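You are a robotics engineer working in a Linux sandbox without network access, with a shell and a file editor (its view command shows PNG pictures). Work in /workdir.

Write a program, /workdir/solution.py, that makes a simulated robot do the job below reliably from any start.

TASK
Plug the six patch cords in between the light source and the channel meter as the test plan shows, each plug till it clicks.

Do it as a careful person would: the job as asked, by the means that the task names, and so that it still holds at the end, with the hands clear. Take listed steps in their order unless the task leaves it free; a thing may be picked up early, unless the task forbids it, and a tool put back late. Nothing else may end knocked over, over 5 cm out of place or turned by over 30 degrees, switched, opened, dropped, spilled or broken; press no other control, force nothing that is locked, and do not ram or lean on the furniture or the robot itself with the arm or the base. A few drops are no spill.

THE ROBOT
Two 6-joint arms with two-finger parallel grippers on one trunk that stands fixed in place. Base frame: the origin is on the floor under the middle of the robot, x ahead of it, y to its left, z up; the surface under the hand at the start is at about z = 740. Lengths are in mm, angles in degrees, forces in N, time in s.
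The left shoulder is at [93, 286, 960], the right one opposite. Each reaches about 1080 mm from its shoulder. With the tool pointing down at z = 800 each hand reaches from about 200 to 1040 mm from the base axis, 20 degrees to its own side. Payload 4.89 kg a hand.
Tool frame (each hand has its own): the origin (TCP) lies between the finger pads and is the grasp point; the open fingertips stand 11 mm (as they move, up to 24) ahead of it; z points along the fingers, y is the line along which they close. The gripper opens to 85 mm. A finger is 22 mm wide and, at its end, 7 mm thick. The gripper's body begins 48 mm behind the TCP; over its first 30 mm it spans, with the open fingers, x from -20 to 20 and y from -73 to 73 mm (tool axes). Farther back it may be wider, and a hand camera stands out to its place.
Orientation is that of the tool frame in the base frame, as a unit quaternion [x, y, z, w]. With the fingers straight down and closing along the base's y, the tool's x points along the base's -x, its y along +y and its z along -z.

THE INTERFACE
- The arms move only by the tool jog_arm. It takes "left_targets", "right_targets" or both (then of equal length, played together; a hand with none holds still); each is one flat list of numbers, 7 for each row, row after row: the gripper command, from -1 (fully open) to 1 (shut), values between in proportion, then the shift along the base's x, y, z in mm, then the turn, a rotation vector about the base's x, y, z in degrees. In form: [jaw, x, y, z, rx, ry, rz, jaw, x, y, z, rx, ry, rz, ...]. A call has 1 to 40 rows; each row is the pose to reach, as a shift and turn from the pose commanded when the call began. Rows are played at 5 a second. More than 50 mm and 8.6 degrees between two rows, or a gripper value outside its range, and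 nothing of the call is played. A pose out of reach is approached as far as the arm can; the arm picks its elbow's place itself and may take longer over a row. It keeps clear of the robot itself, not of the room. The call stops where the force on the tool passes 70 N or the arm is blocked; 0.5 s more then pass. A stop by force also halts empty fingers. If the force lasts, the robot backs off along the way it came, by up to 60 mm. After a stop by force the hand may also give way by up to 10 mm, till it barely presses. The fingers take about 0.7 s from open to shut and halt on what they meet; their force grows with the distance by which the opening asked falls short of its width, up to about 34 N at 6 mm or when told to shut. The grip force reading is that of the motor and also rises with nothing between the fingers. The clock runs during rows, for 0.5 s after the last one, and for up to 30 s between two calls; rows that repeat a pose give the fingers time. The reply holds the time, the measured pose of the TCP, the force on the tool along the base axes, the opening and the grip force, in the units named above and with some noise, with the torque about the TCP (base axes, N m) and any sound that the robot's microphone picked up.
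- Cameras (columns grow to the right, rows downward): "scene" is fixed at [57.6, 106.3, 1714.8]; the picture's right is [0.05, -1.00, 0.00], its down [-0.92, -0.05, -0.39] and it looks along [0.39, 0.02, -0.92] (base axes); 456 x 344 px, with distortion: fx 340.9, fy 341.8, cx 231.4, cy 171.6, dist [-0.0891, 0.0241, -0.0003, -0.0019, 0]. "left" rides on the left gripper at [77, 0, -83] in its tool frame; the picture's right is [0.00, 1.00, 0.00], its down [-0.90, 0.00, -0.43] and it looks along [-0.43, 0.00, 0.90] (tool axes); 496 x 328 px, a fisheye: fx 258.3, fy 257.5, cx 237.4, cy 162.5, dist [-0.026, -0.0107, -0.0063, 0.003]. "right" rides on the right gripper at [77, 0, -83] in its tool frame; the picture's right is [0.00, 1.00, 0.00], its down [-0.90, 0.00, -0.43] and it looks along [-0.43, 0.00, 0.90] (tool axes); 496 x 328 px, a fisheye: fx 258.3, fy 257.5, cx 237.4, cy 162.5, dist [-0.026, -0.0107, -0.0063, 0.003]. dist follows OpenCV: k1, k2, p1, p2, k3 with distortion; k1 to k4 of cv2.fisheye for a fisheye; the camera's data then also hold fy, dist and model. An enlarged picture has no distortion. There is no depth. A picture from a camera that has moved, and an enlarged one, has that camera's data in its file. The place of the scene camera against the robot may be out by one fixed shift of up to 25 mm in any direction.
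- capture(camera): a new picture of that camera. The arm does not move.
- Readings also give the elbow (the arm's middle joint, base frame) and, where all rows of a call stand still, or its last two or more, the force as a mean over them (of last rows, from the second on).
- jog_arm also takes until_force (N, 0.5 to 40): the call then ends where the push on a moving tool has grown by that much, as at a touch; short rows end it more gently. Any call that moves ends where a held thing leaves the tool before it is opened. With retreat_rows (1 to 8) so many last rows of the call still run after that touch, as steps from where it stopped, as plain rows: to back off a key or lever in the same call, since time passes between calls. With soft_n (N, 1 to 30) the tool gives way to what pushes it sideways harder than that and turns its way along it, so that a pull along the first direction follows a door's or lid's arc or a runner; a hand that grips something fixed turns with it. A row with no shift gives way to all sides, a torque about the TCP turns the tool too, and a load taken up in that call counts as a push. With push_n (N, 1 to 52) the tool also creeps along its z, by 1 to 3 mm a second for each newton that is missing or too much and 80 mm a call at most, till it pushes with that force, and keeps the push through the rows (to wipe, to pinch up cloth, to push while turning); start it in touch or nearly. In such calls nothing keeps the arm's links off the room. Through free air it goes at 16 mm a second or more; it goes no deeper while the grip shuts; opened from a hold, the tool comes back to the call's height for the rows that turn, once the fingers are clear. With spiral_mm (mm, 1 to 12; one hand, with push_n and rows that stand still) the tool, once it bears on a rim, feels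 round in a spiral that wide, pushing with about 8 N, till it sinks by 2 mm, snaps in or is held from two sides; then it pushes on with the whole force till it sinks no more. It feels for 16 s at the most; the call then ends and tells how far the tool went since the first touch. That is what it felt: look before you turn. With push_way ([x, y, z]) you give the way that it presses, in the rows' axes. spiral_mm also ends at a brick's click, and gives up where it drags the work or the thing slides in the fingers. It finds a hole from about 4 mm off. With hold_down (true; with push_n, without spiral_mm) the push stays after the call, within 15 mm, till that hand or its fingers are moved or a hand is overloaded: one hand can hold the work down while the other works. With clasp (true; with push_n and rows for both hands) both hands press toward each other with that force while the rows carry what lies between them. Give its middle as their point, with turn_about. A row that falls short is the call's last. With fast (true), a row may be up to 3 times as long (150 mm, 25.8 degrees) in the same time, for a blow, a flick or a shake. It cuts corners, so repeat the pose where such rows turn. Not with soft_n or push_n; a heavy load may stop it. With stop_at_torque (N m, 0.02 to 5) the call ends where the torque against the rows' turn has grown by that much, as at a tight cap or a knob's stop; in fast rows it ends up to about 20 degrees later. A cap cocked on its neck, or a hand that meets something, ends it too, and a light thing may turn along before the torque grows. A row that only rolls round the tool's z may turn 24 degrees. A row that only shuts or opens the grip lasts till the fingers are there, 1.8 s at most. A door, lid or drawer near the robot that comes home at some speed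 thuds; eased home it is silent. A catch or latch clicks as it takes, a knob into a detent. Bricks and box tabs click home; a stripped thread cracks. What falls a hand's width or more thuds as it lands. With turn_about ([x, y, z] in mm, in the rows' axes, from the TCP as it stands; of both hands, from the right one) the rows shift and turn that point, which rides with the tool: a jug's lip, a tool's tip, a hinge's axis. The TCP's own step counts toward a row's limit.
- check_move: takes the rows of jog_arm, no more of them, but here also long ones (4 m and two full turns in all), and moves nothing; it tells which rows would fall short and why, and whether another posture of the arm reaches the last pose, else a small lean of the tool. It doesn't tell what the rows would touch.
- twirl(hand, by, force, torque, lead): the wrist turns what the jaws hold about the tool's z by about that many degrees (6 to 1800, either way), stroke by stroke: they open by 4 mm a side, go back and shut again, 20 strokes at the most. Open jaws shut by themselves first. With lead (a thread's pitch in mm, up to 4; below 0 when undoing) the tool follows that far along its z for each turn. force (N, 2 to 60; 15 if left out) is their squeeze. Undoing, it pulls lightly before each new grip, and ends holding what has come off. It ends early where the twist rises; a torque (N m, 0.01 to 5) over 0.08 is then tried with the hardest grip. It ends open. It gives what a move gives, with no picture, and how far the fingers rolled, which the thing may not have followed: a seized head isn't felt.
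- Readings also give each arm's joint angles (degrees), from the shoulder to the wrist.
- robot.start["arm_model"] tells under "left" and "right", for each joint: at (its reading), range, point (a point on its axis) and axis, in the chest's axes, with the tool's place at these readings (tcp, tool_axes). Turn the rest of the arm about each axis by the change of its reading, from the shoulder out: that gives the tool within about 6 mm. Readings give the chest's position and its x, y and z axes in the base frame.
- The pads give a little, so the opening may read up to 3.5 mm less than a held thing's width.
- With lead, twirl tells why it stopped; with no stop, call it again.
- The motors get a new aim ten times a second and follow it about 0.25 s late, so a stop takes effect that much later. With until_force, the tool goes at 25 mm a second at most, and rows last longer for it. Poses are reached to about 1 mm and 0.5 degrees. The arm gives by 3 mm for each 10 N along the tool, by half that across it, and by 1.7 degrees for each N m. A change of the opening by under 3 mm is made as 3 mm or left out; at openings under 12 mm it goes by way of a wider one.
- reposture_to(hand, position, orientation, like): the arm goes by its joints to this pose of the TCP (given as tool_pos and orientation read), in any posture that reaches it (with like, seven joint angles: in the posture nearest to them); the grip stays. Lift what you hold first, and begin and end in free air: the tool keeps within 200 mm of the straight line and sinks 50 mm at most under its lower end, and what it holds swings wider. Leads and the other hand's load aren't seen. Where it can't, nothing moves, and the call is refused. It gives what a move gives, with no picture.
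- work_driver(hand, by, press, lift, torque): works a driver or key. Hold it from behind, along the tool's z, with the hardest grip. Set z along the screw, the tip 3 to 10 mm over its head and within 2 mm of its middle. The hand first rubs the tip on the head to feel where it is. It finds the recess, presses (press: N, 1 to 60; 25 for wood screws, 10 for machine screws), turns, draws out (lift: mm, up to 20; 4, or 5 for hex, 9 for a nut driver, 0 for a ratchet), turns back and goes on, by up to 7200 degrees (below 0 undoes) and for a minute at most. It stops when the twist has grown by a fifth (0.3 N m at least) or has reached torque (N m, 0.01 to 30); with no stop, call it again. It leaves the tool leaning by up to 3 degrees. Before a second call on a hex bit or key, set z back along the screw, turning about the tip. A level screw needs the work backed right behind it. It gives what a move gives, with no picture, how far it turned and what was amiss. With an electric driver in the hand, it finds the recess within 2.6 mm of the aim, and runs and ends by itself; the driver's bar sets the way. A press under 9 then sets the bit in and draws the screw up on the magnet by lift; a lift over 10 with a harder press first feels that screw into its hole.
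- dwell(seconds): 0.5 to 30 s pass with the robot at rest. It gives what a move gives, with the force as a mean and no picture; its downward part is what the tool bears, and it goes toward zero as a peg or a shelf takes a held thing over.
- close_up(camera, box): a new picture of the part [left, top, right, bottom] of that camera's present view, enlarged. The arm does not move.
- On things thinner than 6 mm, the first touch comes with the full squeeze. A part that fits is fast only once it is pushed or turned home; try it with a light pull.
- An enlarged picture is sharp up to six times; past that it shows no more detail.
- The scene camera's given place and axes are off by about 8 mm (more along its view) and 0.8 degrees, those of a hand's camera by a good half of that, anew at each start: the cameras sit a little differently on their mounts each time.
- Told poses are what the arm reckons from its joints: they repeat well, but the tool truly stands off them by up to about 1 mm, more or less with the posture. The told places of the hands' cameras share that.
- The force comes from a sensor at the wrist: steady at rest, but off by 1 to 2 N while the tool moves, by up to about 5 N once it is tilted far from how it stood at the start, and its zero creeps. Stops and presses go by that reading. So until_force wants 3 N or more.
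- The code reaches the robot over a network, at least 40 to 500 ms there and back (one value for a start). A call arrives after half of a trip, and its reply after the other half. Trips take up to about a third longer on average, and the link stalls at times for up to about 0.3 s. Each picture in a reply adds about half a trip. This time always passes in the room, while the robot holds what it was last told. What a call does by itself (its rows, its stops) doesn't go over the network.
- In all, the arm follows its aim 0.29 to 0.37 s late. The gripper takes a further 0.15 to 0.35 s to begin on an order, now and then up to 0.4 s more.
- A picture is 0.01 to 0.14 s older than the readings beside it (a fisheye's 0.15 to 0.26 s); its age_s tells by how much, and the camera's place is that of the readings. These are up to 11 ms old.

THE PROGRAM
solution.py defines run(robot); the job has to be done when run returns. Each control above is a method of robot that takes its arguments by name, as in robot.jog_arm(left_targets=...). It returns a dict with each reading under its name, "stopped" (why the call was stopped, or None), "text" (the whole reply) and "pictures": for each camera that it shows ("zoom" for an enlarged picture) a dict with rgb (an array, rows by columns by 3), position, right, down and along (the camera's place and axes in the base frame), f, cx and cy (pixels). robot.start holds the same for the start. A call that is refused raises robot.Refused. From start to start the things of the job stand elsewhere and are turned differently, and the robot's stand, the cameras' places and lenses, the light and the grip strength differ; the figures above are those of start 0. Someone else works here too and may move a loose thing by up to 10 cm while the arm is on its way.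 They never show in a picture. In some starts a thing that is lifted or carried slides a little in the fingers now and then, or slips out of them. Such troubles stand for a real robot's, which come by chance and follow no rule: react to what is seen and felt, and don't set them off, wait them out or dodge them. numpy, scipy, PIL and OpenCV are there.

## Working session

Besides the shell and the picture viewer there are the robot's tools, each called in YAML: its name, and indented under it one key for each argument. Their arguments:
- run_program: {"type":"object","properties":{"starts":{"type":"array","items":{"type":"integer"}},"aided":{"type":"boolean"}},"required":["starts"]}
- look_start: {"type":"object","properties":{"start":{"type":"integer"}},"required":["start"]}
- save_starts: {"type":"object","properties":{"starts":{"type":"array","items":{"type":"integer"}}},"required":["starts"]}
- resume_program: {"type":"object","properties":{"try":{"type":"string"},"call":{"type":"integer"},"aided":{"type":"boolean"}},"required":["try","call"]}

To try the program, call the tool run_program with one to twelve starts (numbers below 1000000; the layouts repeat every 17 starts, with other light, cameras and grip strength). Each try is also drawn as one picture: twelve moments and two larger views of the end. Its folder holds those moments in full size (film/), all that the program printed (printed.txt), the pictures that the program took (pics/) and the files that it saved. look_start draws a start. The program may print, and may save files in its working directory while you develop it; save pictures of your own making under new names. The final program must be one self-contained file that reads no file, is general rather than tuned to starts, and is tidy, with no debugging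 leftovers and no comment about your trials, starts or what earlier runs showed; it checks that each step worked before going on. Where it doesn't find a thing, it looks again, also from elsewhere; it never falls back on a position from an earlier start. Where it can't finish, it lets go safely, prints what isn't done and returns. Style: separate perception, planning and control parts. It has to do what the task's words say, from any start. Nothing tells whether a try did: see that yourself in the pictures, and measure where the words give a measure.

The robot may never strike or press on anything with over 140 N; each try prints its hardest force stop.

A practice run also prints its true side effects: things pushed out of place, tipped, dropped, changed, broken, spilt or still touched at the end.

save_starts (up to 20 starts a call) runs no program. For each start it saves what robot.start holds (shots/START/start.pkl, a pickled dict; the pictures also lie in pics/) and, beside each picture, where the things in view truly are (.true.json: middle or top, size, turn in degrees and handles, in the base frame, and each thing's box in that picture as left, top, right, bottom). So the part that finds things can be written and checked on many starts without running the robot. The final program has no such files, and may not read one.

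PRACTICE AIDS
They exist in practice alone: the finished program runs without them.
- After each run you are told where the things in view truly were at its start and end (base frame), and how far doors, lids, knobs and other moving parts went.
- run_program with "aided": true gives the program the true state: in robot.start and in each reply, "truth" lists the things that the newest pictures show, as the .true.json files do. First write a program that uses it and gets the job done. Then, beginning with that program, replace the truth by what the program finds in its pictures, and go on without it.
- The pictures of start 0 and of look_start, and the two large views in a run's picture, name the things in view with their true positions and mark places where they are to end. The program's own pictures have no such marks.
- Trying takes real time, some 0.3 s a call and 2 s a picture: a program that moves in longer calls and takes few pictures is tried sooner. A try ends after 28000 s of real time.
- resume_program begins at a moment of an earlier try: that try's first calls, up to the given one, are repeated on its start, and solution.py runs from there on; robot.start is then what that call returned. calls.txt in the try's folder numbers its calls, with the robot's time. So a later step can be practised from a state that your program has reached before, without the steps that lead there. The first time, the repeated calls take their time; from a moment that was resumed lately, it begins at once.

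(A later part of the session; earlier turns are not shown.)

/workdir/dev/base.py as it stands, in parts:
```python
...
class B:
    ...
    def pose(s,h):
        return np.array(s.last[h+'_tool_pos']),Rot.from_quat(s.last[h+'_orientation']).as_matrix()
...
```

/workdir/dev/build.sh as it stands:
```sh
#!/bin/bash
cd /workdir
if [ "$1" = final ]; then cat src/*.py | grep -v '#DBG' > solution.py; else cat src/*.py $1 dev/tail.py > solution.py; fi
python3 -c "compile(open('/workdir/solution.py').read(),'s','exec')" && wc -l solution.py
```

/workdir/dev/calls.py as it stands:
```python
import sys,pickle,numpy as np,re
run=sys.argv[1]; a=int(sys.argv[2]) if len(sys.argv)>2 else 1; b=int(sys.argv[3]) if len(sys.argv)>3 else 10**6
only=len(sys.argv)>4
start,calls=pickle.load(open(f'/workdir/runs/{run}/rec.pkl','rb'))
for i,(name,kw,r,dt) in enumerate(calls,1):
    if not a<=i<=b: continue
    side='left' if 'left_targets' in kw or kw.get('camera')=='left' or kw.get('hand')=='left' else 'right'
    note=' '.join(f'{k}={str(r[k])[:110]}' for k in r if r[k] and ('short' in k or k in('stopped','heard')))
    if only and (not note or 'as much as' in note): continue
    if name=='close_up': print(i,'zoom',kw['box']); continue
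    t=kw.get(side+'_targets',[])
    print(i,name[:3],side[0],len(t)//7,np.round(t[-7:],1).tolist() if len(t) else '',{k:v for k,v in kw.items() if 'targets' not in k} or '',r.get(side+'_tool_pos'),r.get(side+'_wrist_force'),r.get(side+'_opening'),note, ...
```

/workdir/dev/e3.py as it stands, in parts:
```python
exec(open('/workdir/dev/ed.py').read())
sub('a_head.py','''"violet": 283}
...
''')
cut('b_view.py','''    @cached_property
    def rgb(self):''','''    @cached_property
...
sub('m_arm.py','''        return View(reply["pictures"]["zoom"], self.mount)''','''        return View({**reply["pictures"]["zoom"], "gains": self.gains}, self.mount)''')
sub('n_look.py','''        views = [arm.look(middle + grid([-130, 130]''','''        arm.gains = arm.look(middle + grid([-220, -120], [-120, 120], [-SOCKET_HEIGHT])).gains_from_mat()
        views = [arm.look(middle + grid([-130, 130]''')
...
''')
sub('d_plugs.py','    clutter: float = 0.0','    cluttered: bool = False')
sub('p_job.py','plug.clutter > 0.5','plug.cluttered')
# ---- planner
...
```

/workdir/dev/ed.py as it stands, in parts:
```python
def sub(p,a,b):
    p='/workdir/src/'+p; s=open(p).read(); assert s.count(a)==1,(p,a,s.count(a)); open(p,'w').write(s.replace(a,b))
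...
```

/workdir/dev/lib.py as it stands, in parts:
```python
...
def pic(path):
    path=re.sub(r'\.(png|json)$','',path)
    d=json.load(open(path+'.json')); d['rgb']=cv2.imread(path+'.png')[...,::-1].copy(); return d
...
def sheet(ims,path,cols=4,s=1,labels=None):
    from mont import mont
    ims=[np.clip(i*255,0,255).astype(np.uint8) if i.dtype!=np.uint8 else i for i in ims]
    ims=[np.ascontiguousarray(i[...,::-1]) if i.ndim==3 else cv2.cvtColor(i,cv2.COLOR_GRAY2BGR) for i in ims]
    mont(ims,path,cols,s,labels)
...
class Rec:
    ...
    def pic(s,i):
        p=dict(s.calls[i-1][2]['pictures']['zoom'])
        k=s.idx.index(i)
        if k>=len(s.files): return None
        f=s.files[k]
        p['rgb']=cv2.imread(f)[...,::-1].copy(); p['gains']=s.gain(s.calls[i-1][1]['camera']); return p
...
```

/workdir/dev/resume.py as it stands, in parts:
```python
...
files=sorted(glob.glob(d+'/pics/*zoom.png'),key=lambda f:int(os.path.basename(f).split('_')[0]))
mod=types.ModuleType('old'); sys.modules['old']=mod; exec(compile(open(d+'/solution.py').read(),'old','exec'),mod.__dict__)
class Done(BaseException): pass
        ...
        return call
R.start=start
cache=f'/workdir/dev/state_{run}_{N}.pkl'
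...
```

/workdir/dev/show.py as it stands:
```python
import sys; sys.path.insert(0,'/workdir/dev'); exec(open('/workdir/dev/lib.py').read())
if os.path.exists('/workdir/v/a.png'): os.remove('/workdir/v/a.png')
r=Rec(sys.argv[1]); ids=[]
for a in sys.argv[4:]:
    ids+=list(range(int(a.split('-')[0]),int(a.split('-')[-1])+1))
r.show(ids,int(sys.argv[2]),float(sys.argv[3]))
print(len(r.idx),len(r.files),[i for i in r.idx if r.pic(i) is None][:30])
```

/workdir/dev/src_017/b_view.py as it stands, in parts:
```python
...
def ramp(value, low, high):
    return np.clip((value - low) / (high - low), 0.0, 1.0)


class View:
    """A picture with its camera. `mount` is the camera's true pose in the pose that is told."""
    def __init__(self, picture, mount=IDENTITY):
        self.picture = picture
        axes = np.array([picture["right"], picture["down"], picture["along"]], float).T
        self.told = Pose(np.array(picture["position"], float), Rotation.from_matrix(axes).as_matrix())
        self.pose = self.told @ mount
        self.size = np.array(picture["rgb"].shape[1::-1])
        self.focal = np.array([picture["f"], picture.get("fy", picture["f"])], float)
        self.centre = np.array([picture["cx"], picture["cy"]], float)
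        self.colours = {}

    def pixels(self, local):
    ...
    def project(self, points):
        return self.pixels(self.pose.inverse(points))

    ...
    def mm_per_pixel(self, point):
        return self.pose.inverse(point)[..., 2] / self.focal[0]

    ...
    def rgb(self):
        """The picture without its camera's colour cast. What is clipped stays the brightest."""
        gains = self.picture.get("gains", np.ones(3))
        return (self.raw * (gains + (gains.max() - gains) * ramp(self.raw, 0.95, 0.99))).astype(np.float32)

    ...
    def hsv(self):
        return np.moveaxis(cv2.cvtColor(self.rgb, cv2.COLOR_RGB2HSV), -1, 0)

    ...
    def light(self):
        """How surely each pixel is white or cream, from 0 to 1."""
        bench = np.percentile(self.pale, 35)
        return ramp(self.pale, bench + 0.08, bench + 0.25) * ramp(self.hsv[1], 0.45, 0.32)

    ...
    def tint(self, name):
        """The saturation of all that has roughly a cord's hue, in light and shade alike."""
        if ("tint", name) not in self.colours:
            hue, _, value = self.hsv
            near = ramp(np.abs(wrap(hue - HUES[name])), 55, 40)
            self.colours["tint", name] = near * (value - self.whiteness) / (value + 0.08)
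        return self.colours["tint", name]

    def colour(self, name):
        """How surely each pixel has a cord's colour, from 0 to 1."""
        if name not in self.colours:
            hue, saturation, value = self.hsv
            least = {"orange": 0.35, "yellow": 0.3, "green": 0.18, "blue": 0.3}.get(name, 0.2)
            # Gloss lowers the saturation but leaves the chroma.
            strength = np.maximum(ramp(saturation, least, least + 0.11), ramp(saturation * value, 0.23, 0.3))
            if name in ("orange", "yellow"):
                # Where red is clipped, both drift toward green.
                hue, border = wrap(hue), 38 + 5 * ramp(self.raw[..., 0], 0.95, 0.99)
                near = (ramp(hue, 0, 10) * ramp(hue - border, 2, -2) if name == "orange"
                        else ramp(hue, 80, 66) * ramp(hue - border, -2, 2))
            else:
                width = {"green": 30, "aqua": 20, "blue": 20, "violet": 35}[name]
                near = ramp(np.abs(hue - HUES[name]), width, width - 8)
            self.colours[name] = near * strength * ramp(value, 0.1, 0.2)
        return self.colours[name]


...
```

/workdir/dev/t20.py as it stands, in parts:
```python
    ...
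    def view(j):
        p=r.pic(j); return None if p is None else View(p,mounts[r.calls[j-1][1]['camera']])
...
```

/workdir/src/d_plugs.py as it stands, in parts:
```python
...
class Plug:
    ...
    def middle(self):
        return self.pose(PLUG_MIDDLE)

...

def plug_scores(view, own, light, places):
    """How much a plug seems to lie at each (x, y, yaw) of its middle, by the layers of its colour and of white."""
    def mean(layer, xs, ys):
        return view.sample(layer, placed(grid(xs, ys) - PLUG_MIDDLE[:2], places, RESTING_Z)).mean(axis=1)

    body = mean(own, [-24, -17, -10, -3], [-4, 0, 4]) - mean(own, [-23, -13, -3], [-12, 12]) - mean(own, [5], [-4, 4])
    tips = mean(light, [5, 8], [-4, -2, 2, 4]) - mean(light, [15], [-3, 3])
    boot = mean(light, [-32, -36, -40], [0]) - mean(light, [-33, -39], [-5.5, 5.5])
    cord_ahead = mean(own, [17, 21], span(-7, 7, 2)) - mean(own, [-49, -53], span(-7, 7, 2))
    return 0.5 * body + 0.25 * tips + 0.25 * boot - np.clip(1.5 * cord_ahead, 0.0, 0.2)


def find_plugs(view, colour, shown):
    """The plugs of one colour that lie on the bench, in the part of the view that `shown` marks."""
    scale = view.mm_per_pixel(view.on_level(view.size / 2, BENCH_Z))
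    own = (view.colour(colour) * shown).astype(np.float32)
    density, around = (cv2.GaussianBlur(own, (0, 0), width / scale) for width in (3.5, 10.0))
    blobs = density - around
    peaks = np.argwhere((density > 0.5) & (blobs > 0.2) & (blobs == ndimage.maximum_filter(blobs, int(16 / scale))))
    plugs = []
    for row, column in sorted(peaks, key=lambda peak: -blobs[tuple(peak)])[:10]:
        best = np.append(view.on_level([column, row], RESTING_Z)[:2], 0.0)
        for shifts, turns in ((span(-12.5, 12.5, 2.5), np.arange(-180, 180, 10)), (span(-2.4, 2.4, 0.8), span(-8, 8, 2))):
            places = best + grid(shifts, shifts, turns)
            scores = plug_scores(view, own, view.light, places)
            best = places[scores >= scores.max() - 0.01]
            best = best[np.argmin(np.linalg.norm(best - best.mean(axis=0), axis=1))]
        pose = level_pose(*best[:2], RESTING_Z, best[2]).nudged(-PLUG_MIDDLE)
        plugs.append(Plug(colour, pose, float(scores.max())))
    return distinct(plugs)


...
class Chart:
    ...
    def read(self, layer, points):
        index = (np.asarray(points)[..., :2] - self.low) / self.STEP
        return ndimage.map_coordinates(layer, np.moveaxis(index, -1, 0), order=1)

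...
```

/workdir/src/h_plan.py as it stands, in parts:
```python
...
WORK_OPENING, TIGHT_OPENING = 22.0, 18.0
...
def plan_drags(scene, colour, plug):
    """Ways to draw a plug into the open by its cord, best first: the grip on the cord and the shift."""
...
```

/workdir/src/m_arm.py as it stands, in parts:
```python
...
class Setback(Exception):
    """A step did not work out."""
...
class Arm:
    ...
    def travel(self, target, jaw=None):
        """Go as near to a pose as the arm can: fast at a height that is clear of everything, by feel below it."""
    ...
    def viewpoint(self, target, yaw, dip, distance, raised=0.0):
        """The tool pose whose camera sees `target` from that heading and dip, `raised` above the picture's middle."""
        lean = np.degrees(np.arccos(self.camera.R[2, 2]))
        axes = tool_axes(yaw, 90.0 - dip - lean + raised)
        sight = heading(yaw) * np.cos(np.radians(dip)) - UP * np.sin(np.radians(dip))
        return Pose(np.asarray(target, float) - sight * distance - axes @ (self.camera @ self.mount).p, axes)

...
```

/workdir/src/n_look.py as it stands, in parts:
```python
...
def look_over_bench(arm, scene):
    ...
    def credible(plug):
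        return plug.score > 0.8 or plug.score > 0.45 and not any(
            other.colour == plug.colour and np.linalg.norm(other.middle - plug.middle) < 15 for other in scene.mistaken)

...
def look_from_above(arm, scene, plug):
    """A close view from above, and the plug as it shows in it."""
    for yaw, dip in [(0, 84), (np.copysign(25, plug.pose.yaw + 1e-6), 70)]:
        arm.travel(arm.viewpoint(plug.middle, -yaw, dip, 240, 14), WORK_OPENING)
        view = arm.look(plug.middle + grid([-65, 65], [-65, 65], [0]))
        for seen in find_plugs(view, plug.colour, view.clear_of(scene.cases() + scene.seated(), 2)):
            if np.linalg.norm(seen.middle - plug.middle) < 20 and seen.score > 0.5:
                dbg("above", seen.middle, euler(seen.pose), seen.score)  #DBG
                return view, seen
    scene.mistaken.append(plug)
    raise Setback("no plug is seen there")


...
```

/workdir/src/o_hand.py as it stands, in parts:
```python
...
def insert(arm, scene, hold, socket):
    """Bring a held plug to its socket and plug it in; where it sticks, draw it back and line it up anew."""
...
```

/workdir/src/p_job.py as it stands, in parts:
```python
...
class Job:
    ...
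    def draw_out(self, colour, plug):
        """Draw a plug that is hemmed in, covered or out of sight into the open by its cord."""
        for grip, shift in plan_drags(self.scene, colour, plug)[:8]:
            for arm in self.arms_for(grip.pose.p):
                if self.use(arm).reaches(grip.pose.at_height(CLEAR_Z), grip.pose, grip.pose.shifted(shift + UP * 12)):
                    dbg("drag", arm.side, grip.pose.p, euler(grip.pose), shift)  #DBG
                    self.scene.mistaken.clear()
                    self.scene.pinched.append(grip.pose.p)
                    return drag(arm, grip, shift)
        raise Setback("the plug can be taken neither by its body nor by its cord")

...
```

```bash
cd /workdir && python3 dev/show.py 019_start49 3 1.0 75 77 82 84 91 93 | tail -1; python3 dev/calls.py 019_start49 74 96 | cut -c1-150
```

```text
105 106 []
74 jog l 6 [-1.0, -80.9, 129.6, 126.8, -0.0, -4.5, 0.1]  [453.6, 250.9, 1164.0] [0.3, -0.2, -0.8] 85.3  1s
75 zoom [142, 6, 335, 196]
76 jog l 7 [-1.0, 0.2, -249.9, 0.3, 0.0, -0.2, 0.2]  [454.0, 1.4, 1164.1] [0.4, 0.8, -0.3] 85.3  1s
77 zoom [142, 5, 335, 195]
78 jog l 7 [-1.0, -0.2, -250.4, 0.2, -0.1, 0.0, -0.2]  [453.7, -249.1, 1164.5] [0.3, 0.2, 0.2] 85.3  1s
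79 zoom [143, 4, 336, 195]
80 che l 5 [-1.0, 66.6, 132.7, -358.3, -1.4, -20.4, -8.3]  None None None  1s
81 jog l 11 [0.5, 9.4, 315.2, -273.2, -0.0, 0.2, -0.2]  [463.3, 66.4, 891.7] [-0.3, 0.0, -0.3] 21.5  2s
82 zoom [164, 30, 312, 169]
83 jog l 5 [0.5, -37.3, 2.7, 5.8, 3.1, -13.9, 25.0]  [426.0, 69.0, 897.4] [0.6, -0.5, -0.4] 21.5  1s
84 zoom [150, 4, 337, 179]
85 jog l 5 [-1.0, 80.9, 70.6, 15.5, 1.0, -3.9, -25.0]  [507.4, 139.5, 912.2] [-0.7, -1.0, -0.8] 85.3  1s
86 zoom [118, 110, 359, 192]
87 jog l 11 [-1.0, -87.4, 400.5, 177.8, -0.1, 12.3, 0.2]  [419.4, 539.5, 1089.8] [-0.3, -0.5, -0.3] 85.3  2s
88 jog r 11 [-1.0, 67.4, 407.5, -170.8, -0.7, -12.7, -8.2]  [487.1, -131.9, 918.6] [0.0, 0.9, 0.8] 85.3  1s
89 zoom [117, 109, 358, 191]
90 jog r 8 [-1.0, -40.8, -118.8, 254.2, 1.3, 17.9, 8.0]  [446.4, -250.6, 1174.1] [-1.2, 0.3, -0.2] 85.3  1s
91 zoom [141, 3, 333, 194]
92 jog r 7 [-1.0, -0.1, 249.9, -1.3, 0.1, 0.1, 0.2]  [446.2, -1.4, 1171.7] [-1.0, 0.2, 0.0] 85.3  1s
93 zoom [140, 4, 333, 195]
94 jog r 7 [-1.0, 0.1, 250.7, 1.1, 0.0, -0.2, 0.2]  [446.4, 249.9, 1172.7] [-1.0, 0.6, 0.1] 85.3  1s
95 zoom [140, 4, 333, 194]
96 jog r 19 [-1.0, -26.4, -789.9, -82.7, -0.1, -5.5, -0.3]  [420.0, -540.4, 1090.9] [-0.9, 1.1, 0.1] 85.3  3s
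```

View /workdir/v/a.png

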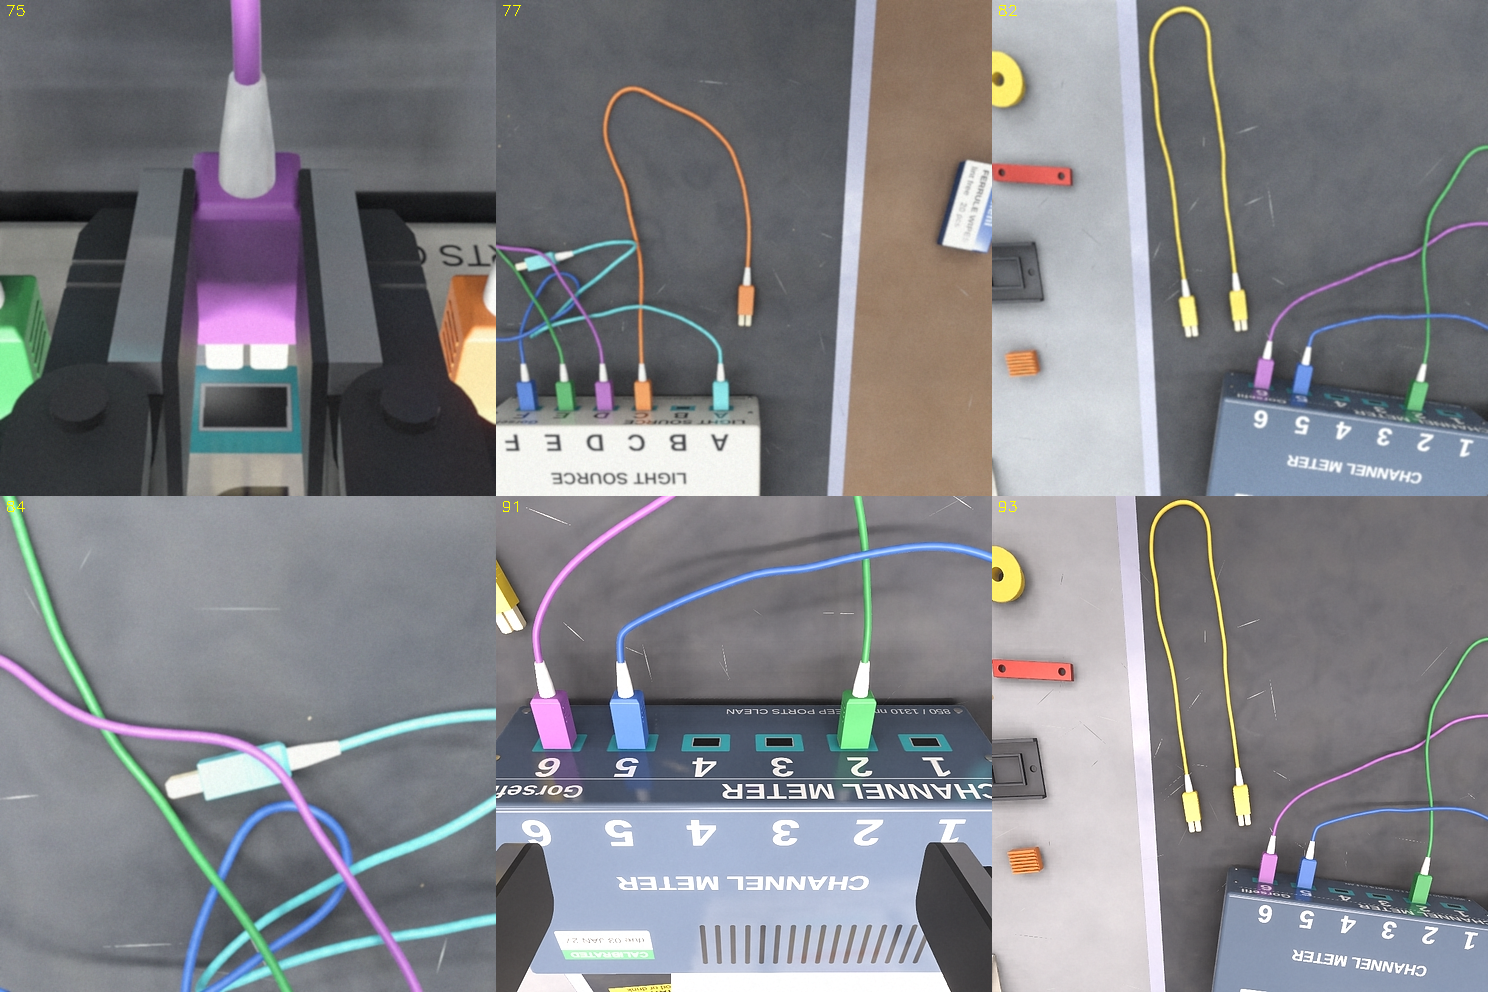

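```bash
cd /workdir && sed -i 's|        s.log=open(f./workdir/runs/{run}/log.txt.).read().split|        s.files=s.files[max(len(s.files)-len(s.idx),0):]\n&|' dev/lib.py && sed -i 's|^mod=types|files=files[max(len(files)-sum(c[0]=="close_up" for c in calls),0):]\nmod=types|' dev/resume.py && cat > dev/t32.py <<'E'
import sys; sys.path.insert(0,'/workdir/dev')
def dbg(*a): pass
exec(open('/workdir/dev/lib.py').read())
r0=Rec('017_start49'); r=Rec('019_start49'); r.log=r0.log
print([l for l in r0.log if 'gains' in l])
ims=[]
for i in (77,82,84,93):
    v=View(r.pic(i)); c=v.project(np.array([419,67,746.])); s=v.mm_per_pixel(np.array([419,67,746.]))
    x,y=np.rint(c).astype(int); h=int(45/s)
    crop=lambda a: cv2.resize(a[max(y-h,0):y+h,max(x-h,0):x+h],(360,360),interpolation=cv2.INTER_NEAREST)
    ims+=[crop(v.picture['rgb']),crop(v.colour('aqua').astype(np.float32)),crop(v.tint('aqua').astype(np.float32)*3),crop(v.light.astype(np.float32))]
    if i in(82,84):
        print(i,x,y)
    print(i,[(np.round(p.middle),round(p.pose.yaw),round(p.score,2)) for p in find_plugs(v,'aqua',np.ones(v.size[::-1],np.float32))][:3])
v=View(r.pic(82))
for (x,y) in ((225,285),(235,278),(280,258),(215,272),(185,290),(315,255),(400,228)): print((x,y),v.picture['rgb'][y,x],v.rgb[y,x],v.hsv[:,y,x])
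sheet(ims,'/workdir/v/a.png',4,1)
E
python3 dev/t32.py
```

```text
['   8 gains left [1.00 0.99 1.01]', '  22 gains right [0.96 1.01 1.04]']
77 [(array([549., 246., 746.]), -6, 0.83), (array([418.,  71., 746.]), -78, 0.73), (array([406., 108., 746.]), 116, 0.47)]
82 247 271
82 []
84 234 305
84 []
93 [(array([540., 241., 746.]), -10, 0.8), (array([407.,  63., 746.]), -76, 0.63), (array([431., 120., 746.]), -52, 0.43)]
(225, 285) [231 245 242] [0.91 0.96 0.96] [180.16   0.05   0.96]
(235, 278) [231 246 241] [0.91 0.97 0.96] [171.86   0.06   0.97]
(280, 258) [220 254 250] [0.84 0.99 0.98] [174.38   0.15   0.99]
(215, 272) [239 249 246] [0.94 0.98 0.97] [167.09   0.04   0.98]
(185, 290) [250 251 247] [0.98 0.98 0.98] [62.01  0.    0.98]
(315, 255) [246 248 243] [0.97 0.98 0.97] [88.77  0.01  0.98]
(400, 228) [177 242 240] [0.69 0.92 0.93] [182.45   0.26   0.93]
```

View /workdir/v/a.png

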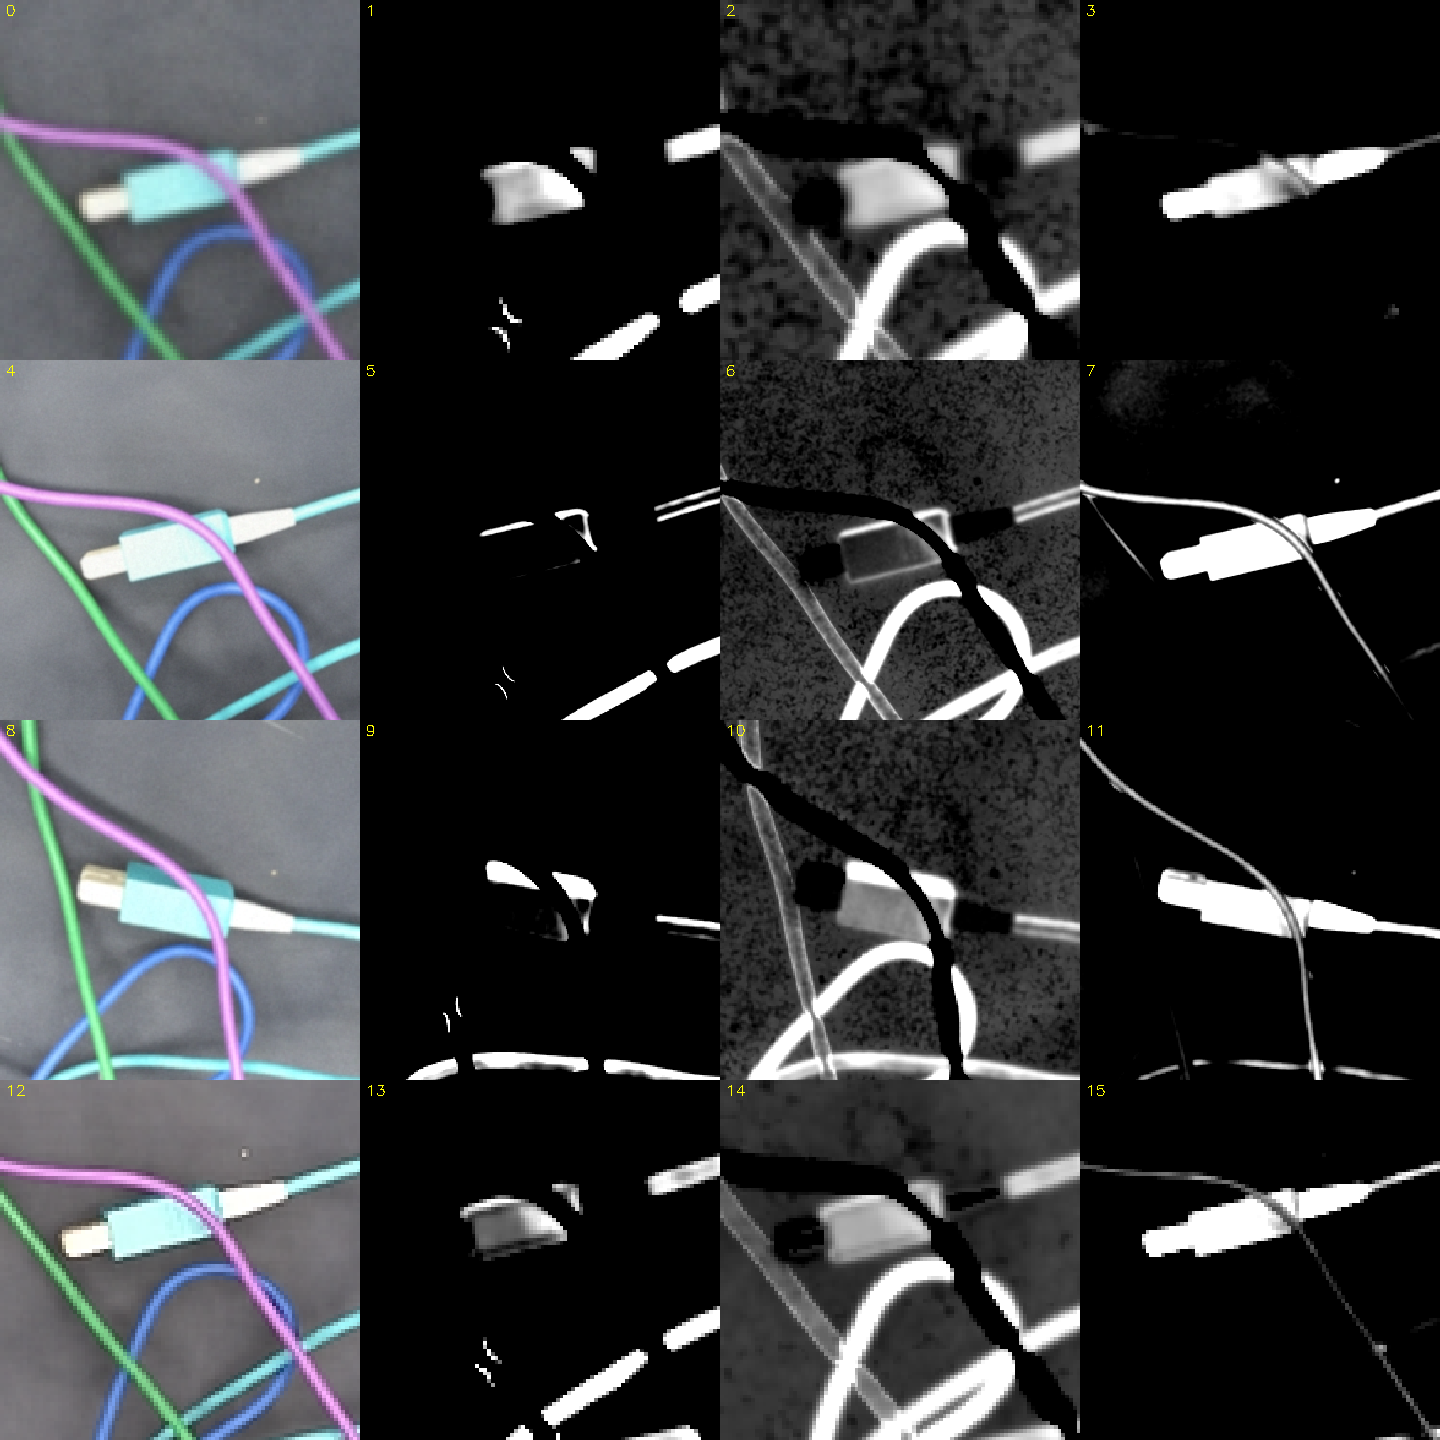

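```bash
cd /workdir && cat > dev/x3.py <<'E'
exec(open('/workdir/dev/ed.py').read())
sub('b_view.py','''            if name in ("orange", "yellow"):
                # Where red''','''            if name in ("green", "aqua"):
                # Nothing white has these hues, so a trace of them counts where the picture is clipped.
                strength = np.maximum(strength, ramp(saturation, 0.03, 0.09) * ramp(value, 0.75, 0.88))
            if name in ("orange", "yellow"):
                # Where red''')
sub('b_view.py','''            self.colours["tint", name] = near * (value - self.whiteness) / (value + 0.08)
''','''            washed_out = 0.25 * self.colour(name) * ramp(value, 0.8, 0.92)
            self.colours["tint", name] = np.maximum(near * (value - self.whiteness) / (value + 0.08), washed_out)
''')
sub('d_plugs.py','plug_scores(view, own, view.light, places)','plug_scores(view, own, light, places)')
sub('d_plugs.py','''    own = (view.colour(colour) * shown).astype(np.float32)
''','''    own, light = (view.colour(colour) * shown).astype(np.float32), view.light * shown
''')
sub('n_look.py','return plug.score > 0.8 or plug.score > 0.45','return plug.score > 0.7 or plug.score > 0.45')
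sub('n_look.py','''    for yaw, dip in [(0, 84), (np.copysign(25, plug.pose.yaw + 1e-6), 70)]:
        arm.travel(arm.viewpoint(plug.middle, -yaw, dip, 240, 14), WORK_OPENING)''','''    for yaw, dip in [(0, 84), (np.copysign(30, plug.pose.yaw), 70), (-np.copysign(30, plug.pose.yaw), 66)]:
        arm.travel(arm.viewpoint(plug.middle, -yaw, dip, 240, 14), WORK_OPENING)''')
sub('p_job.py','''        for grip, shift in plan_drags(self.scene, colour, plug)[:8]:
''','''        drags = plan_drags(self.scene, colour, plug) or plan_drags(self.scene, colour, None)
        for grip, shift in drags[:12]:
''')
sub('p_job.py','''        raise Setback("the plug can be taken neither''','''        self.scene.mistaken += [plug] if plug else []
        raise Setback("the plug can be taken neither''')
E
python3 dev/x3.py; python3 dev/t32.py | head -8; cat dev/t22.py
```

```text
['   8 gains left [1.00 0.99 1.01]', '  22 gains right [0.96 1.01 1.04]']
77 [(array([418.,  72., 746.]), -74, 0.79), (array([549., 244., 746.]), -10, 0.78), (array([406., 108., 746.]), 116, 0.47)]
82 247 271
82 [(array([419.,  70., 746.]), -78, 0.76)]
84 234 305
84 [(array([419.,  69., 746.]), -76, 0.88)]
93 [(array([410.,  64., 746.]), -76, 0.8), (array([530., 241., 746.]), -172, 0.57), (array([431., 120., 746.]), -52, 0.43)]
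(225, 285) [231 245 242] [0.91 0.96 0.96] [180.16   0.05   0.96]
import sys; sys.path.insert(0,'/workdir/dev')
__name__='x'
exec(open('/workdir/dev/t11.py').read())
for run in sys.argv[1:]:
    r=Rec(run); pl=set(); k=0; n=0; out=[]; low=[]; task=None
    for l in r.log:
        w=l.split()
        if len(w)<2: continue
        if w[1]=='=====' and w[3]!='None': task=(int(w[3][1]),int(w[4][0]))
        if w[1]=='push' and 'snap' in l: pl.add(task)
        if w[1]=='overview':
            if k%2==0:
                old=[(m[0],*map(float,m[1:])) for m in re.findall(r'(\w\w)(\d\.\d\d)/\d\.\d\((-?\d+),(-?\d+),(-?\d+)\)',l)]
                _,_,sc=scene_of(run,k,pl); new=[(p.colour[:2],p.score,*p.middle[:2],p.pose.yaw) for p in sc.loose]; n+=len(new)
                same=lambda a,b:a[0]==b[0] and np.hypot(a[2]-b[2],a[3]-b[3])<9 and abs(wrap(a[4]-b[4]))<20
                f=lambda a:f'{a[0]}{a[1]:.2f}({a[2]:.0f},{a[3]:.0f},{a[4]:.0f})'
                out+=[f'k{k}-'+f(a) for a in old if not any(same(a,b) for b in new)]+[f'k{k}+'+f(a) for a in new if not any(same(a,b) for b in old)]
                low+=[round(a[1],2) for a in new if a[1]<0.8]
            k+=1
    print(run,n,' '.join(out),low,flush=True)
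```

View /workdir/v/a.png

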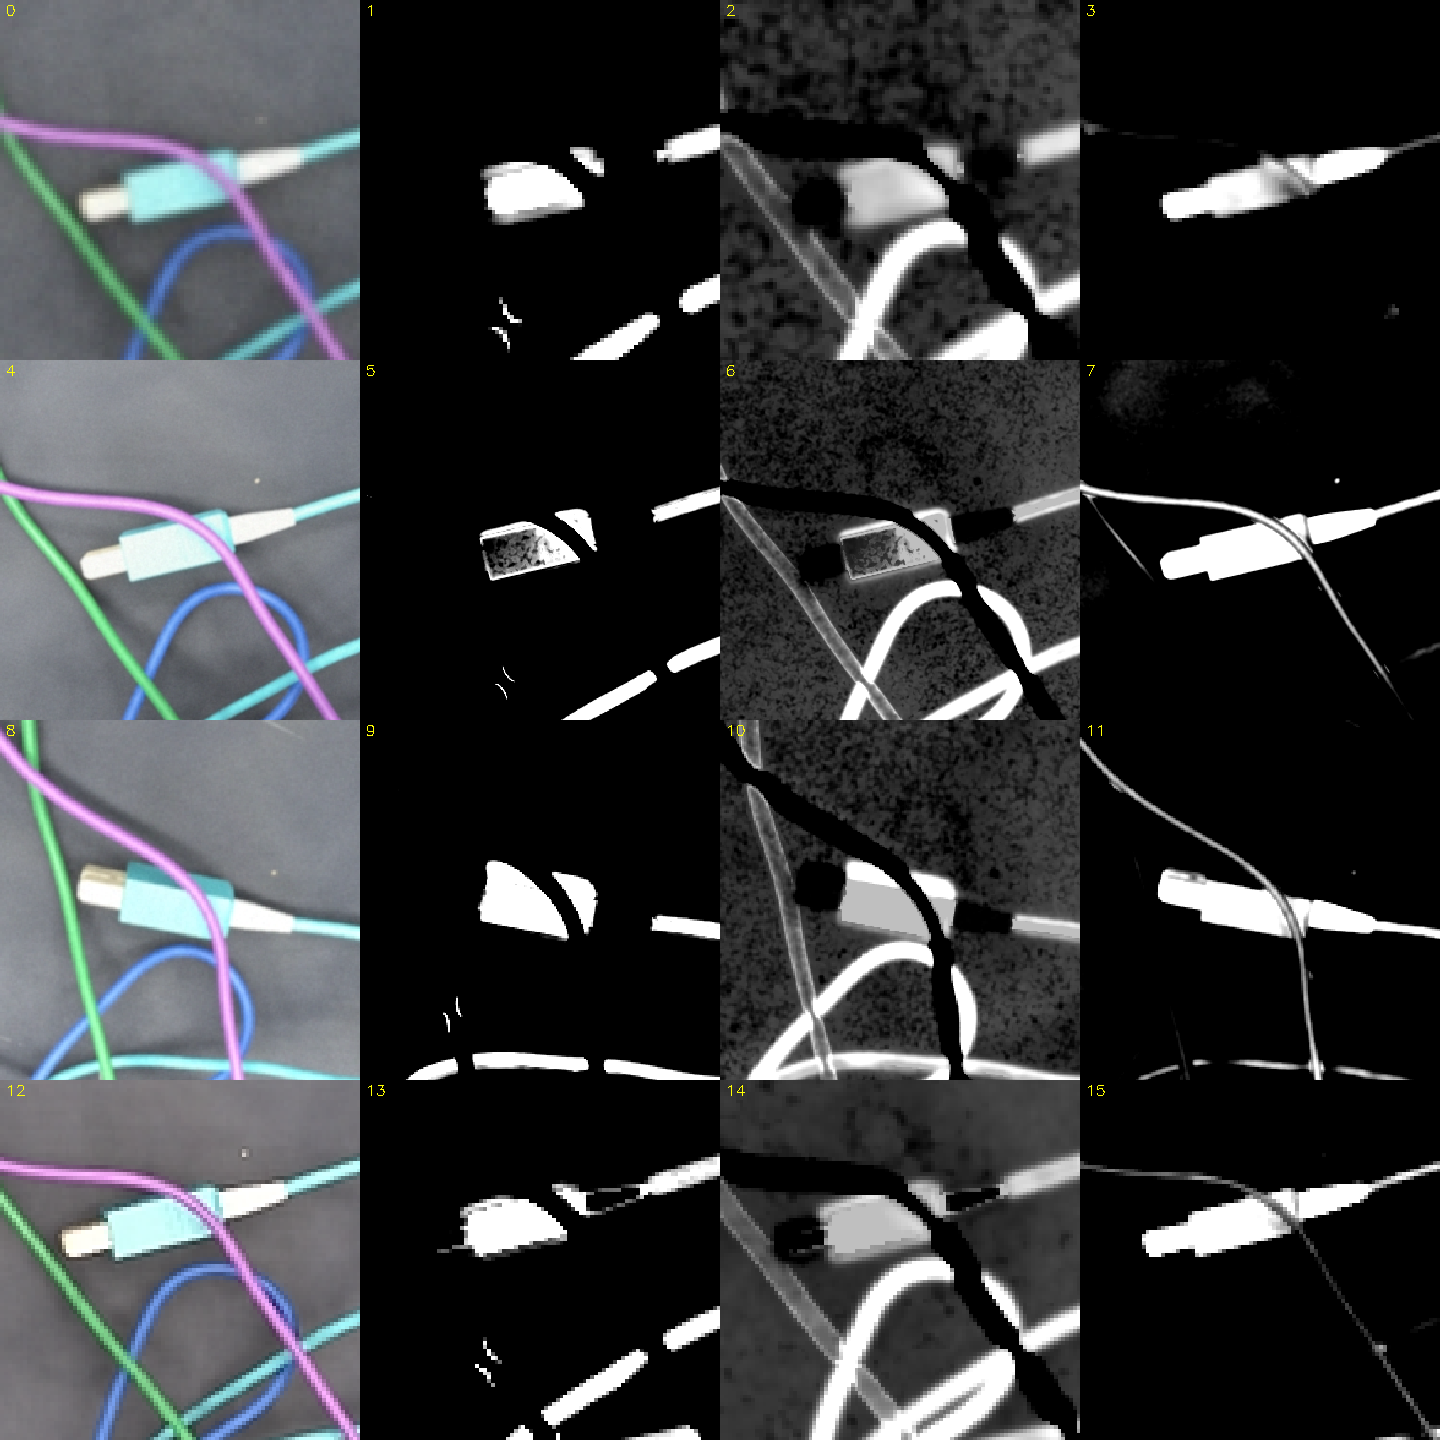

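```bash
cd /workdir && cat > dev/t33.py <<'E'
import sys; sys.path.insert(0,'/workdir/dev')
def dbg(*a): pass
exec(open('/workdir/dev/lib.py').read())
def nums(s): return [float(x) for x in re.findall(r'-?\d+\.\d+',s)]
for d in sorted(glob.glob('/workdir/runs/01[567]_*')):
    run=os.path.basename(d); r=Rec(run); col=None; out={'left':[],'right':[]}
    for l in r.log:
        w=l.split()
        if len(w)<2: continue
        if w[1]=='=====': col=w[2]
        if w[1] in('behind','free','inhand') and col in('orange','yellow','violet','blue') and int(w[0]) in r.idx:
            p=r.pic(int(w[0]))
            if p is None: continue
            v=View(p); white=(v.hsv[1]<0.16)&(v.hsv[2]>0.75)
            white=ndimage.binary_erosion(white,iterations=3)
            if white.sum()>100: out[r.calls[int(w[0])-1][1]['camera']].append(np.mean(np.maximum(v.colour('green'),v.colour('aqua'))[white]>0.5))
    print(run,{k:(len(x),round(float(np.mean(x)),2),round(float(np.max(x)),2)) for k,x in out.items() if x},flush=True)
E
python3 dev/t33.py & (python3 dev/t22.py 017_start13 017_start43 017_start44 017_start50 016_start41 016_start42 > /tmp/t22.txt 2>&1); wait; cat /tmp/t22.txt
```

```text
015_start11 {'left': (7, 0.0, 0.0), 'right': (22, 0.0, 0.03)}
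015_start12 {'left': (12, 0.0, 0.0), 'right': (13, 0.0, 0.0)}
015_start13 {'left': (27, 0.0, 0.0), 'right': (7, 0.0, 0.0)}
015_start14 {'left': (24, 0.01, 0.29), 'right': (7, 0.0, 0.0)}
015_start2 {'left': (9, 0.0, 0.02), 'right': (17, 0.0, 0.0)}
015_start22 {'left': (9, 0.0, 0.0), 'right': (17, 0.0, 0.0)}
015_start26 {'left': (15, 0.0, 0.0), 'right': (10, 0.0, 0.0)}
015_start27 {'left': (16, 0.0, 0.0), 'right': (9, 0.0, 0.0)}
016_start13 {'left': (17, 0.0, 0.0), 'right': (3, 0.0, 0.0)}
016_start22 {'left': (10, 0.0, 0.0), 'right': (18, 0.0, 0.0)}
016_start35 {'left': (15, 0.27, 0.55), 'right': (10, 0.0, 0.0)}
016_start37 {'left': (13, 0.01, 0.11), 'right': (14, 0.0, 0.0)}
016_start38 {'left': (10, 0.0, 0.0), 'right': (15, 0.0, 0.0)}
016_start40 {'left': (9, 0.01, 0.1), 'right': (15, 0.0, 0.0)}
016_start41 {'left': (29, 0.0, 0.04), 'right': (12, 0.0, 0.0)}
016_start42 {'left': (10, 0.0, 0.0), 'right': (14, 0.0, 0.0)}
017_start13 {'left': (26, 0.0, 0.0), 'right': (3, 0.0, 0.0)}
017_start34 {'left': (17, 0.0, 0.0), 'right': (9, 0.0, 0.0)}
017_start35 {'left': (15, 0.3, 0.92), 'right': (10, 0.0, 0.0)}
017_start41 {'left': (16, 0.0, 0.0), 'right': (11, 0.0, 0.0)}
017_start43 {'left': (18, 0.0, 0.03), 'right': (9, 0.0, 0.0)}
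017_start44 {'left': (12, 0.0, 0.0), 'right': (12, 0.0, 0.0)}
017_start49 {'left': (17, 0.0, 0.0), 'right': (9, 0.0, 0.0)}
017_start50 {'left': (10, 0.0, 0.0), 'right': (16, 0.0, 0.0)}
017_start13 53 k8-aq0.72(598,338,-6) k8+aq0.72(480,171,-4) [0.72, 0.72, 0.75, 0.73]
017_start43 60 k2-or0.61(512,-452,-8) k2+or0.75(601,343,-2) k4-or0.59(512,-451,-8) k4+or0.78(600,344,0) [0.75, 0.75, 0.78, 0.76, 0.75, 0.75, 0.76, 0.76]
017_start44 53  [0.68, 0.68, 0.67, 0.67, 0.68, 0.68, 0.67]
017_start50 42  []
016_start41 52  [0.73, 0.78]
016_start42 42  []
```

```bash
cd /workdir && cat > dev/x3.py <<'E'
exec(open('/workdir/dev/ed.py').read())
sub('b_view.py','''                # Nothing white has these hues, so a trace of them counts where the picture is clipped.
                strength = np.maximum(strength, ramp(saturation, 0.03, 0.09) * ramp(value, 0.75, 0.88))
''','''                # Where the picture is clipped, any trace of them counts that the camera's cast cannot give to white.
                trace = saturation - 0.6 * np.ptp(self.gains)
                strength = np.maximum(strength, ramp(trace, 0.02, 0.08) * ramp(value, 0.75, 0.88))
''')
sub('b_view.py','''        gains = self.picture.get("gains", np.ones(3))
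        return (self.raw * (gains + (gains.max() - gains) * ramp(self.raw, 0.95, 0.99))).astype(np.float32)''','''        return (self.raw * (self.gains + (self.gains.max() - self.gains) * ramp(self.raw, 0.95, 0.99))).astype(np.float32)''')
sub('b_view.py','''        self.colours = {}
''','''        self.gains = picture.get("gains", np.ones(3))
        self.colours = {}
''')
sub('n_look.py','''        return plug.score > 0.7 or plug.score > 0.45 and not any(
            other.colour == plug.colour and np.linalg.norm(other.middle - plug.middle) < 15 for other in scene.mistaken)
''','''        doubted = any(other.colour == plug.colour and np.linalg.norm(other.middle - plug.middle) < 15 for other in scene.mistaken)
        return plug.score > (0.7 if doubted else 0.45) and abs(plug.middle[1] - middle[1]) < 410.0
''')
E
python3 dev/x3.py; python3 dev/t32.py | head -7; python3 dev/t33.py | grep -E "start(35|14|37|40)"; grep -h gains runs/017*/log.txt | tr '\n' ' '
cat > /tmp/snip.py <<'E'
E
sed -i "s|^R.start=start|R.start=start|" dev/resume.py; python3 dev/resume.py 017_start49 265 'job.hold=None; job.arm=arm=job.arms["left"]; scene.plugged|={(0,4),(0,3)}; job.tries.clear()
arm.note(robot.start) if "left_tool_pos" in robot.start else None
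arm.aim=arm.pose; arm.jaw=22.0; job.work(); job.report()'; sed -n 336,340p runs/019_start49/calls.txt; wc -l runs/019_start49/calls.txt; head -3 runs/019_start49/calls.txt
```

```text
['   8 gains left [1.00 0.99 1.01]', '  22 gains right [0.96 1.01 1.04]']
77 [(array([418.,  72., 746.]), -74, 0.79), (array([549., 244., 746.]), -10, 0.78), (array([406., 108., 746.]), 116, 0.47)]
82 247 271
82 [(array([419.,  70., 746.]), -78, 0.75)]
84 234 305
84 [(array([419.,  69., 746.]), -76, 0.88)]
93 [(array([409.,  64., 746.]), -78, 0.79), (array([539., 241., 746.]), -10, 0.79), (array([555., 241., 746.]), -12, 0.78)]
015_start14 {'left': (24, 0.01, 0.29), 'right': (7, 0.0, 0.0)}
016_start35 {'left': (15, 0.0, 0.0), 'right': (10, 0.0, 0.0)}
016_start37 {'left': (13, 0.01, 0.11), 'right': (14, 0.0, 0.0)}
016_start40 {'left': (9, 0.01, 0.1), 'right': (15, 0.0, 0.0)}
017_start35 {'left': (15, 0.0, 0.0), 'right': (10, 0.0, 0.0)}
   8 gains left [0.98 1.00 1.02]   22 gains right [0.99 1.00 1.02]    8 gains left [1.02 0.99 0.99]   22 gains right [0.96 1.00 1.04]    8 gains left [1.13 0.97 0.90]   22 gains right [0.98 1.00 1.02]    8 gains left [1.01 1.01 0.99]   22 gains right [1.02 1.00 0.98]    8 gains left [1.04 1.00 0.97]   22 gains right [1.04 1.00 0.96]    8 gains left [0.97 1.00 1.03]   22 gains right [0.98 0.99 1.03]    8 gains left [1.00 0.99 1.01]   22 gains right [0.96 1.01 1.04]    8 gains left [0.98 1.00 1.02]   22 gains right [0.97 1.01 1.02] 1958 solution.py
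336 752.1 s jog_arm
337 754.1 s jog_arm
338 763.5 s jog_arm
339 765.7 s jog_arm
340 766.0 s close_up
574 runs/019_start49/calls.txt
1 2.6 s jog_arm
2 5.5 s jog_arm
3 5.8 s close_up
```

```bash
cd /workdir && ls runs | tail -5 && wc -l src/*.py && head -c 600 solution.py
```

```text
017_start44
017_start49
017_start50
018_start49
019_start49
  118 src/a_head.py
  205 src/b_view.py
   96 src/c_sockets.py
  227 src/d_plugs.py
   71 src/e_card.py
  386 src/h_plan.py
  145 src/m_arm.py
  150 src/n_look.py
  288 src/o_hand.py
  219 src/p_job.py
 1905 total
"""Plug six patch cords in between a light source and a channel meter, as the test plan shows.

Lengths are in mm and angles in degrees, in the robot's base frame unless stated otherwise.
"""
import itertools
from collections import Counter
from contextlib import suppress
from dataclasses import dataclass, field, replace
from functools import cache, cached_property

import cv2
import numpy as np
from scipy import ndimage
from scipy.optimize import least_squares, linear_sum_assignment
from scipy.spatial.transform import Rotation

# ---------------------------------------------------------------
```

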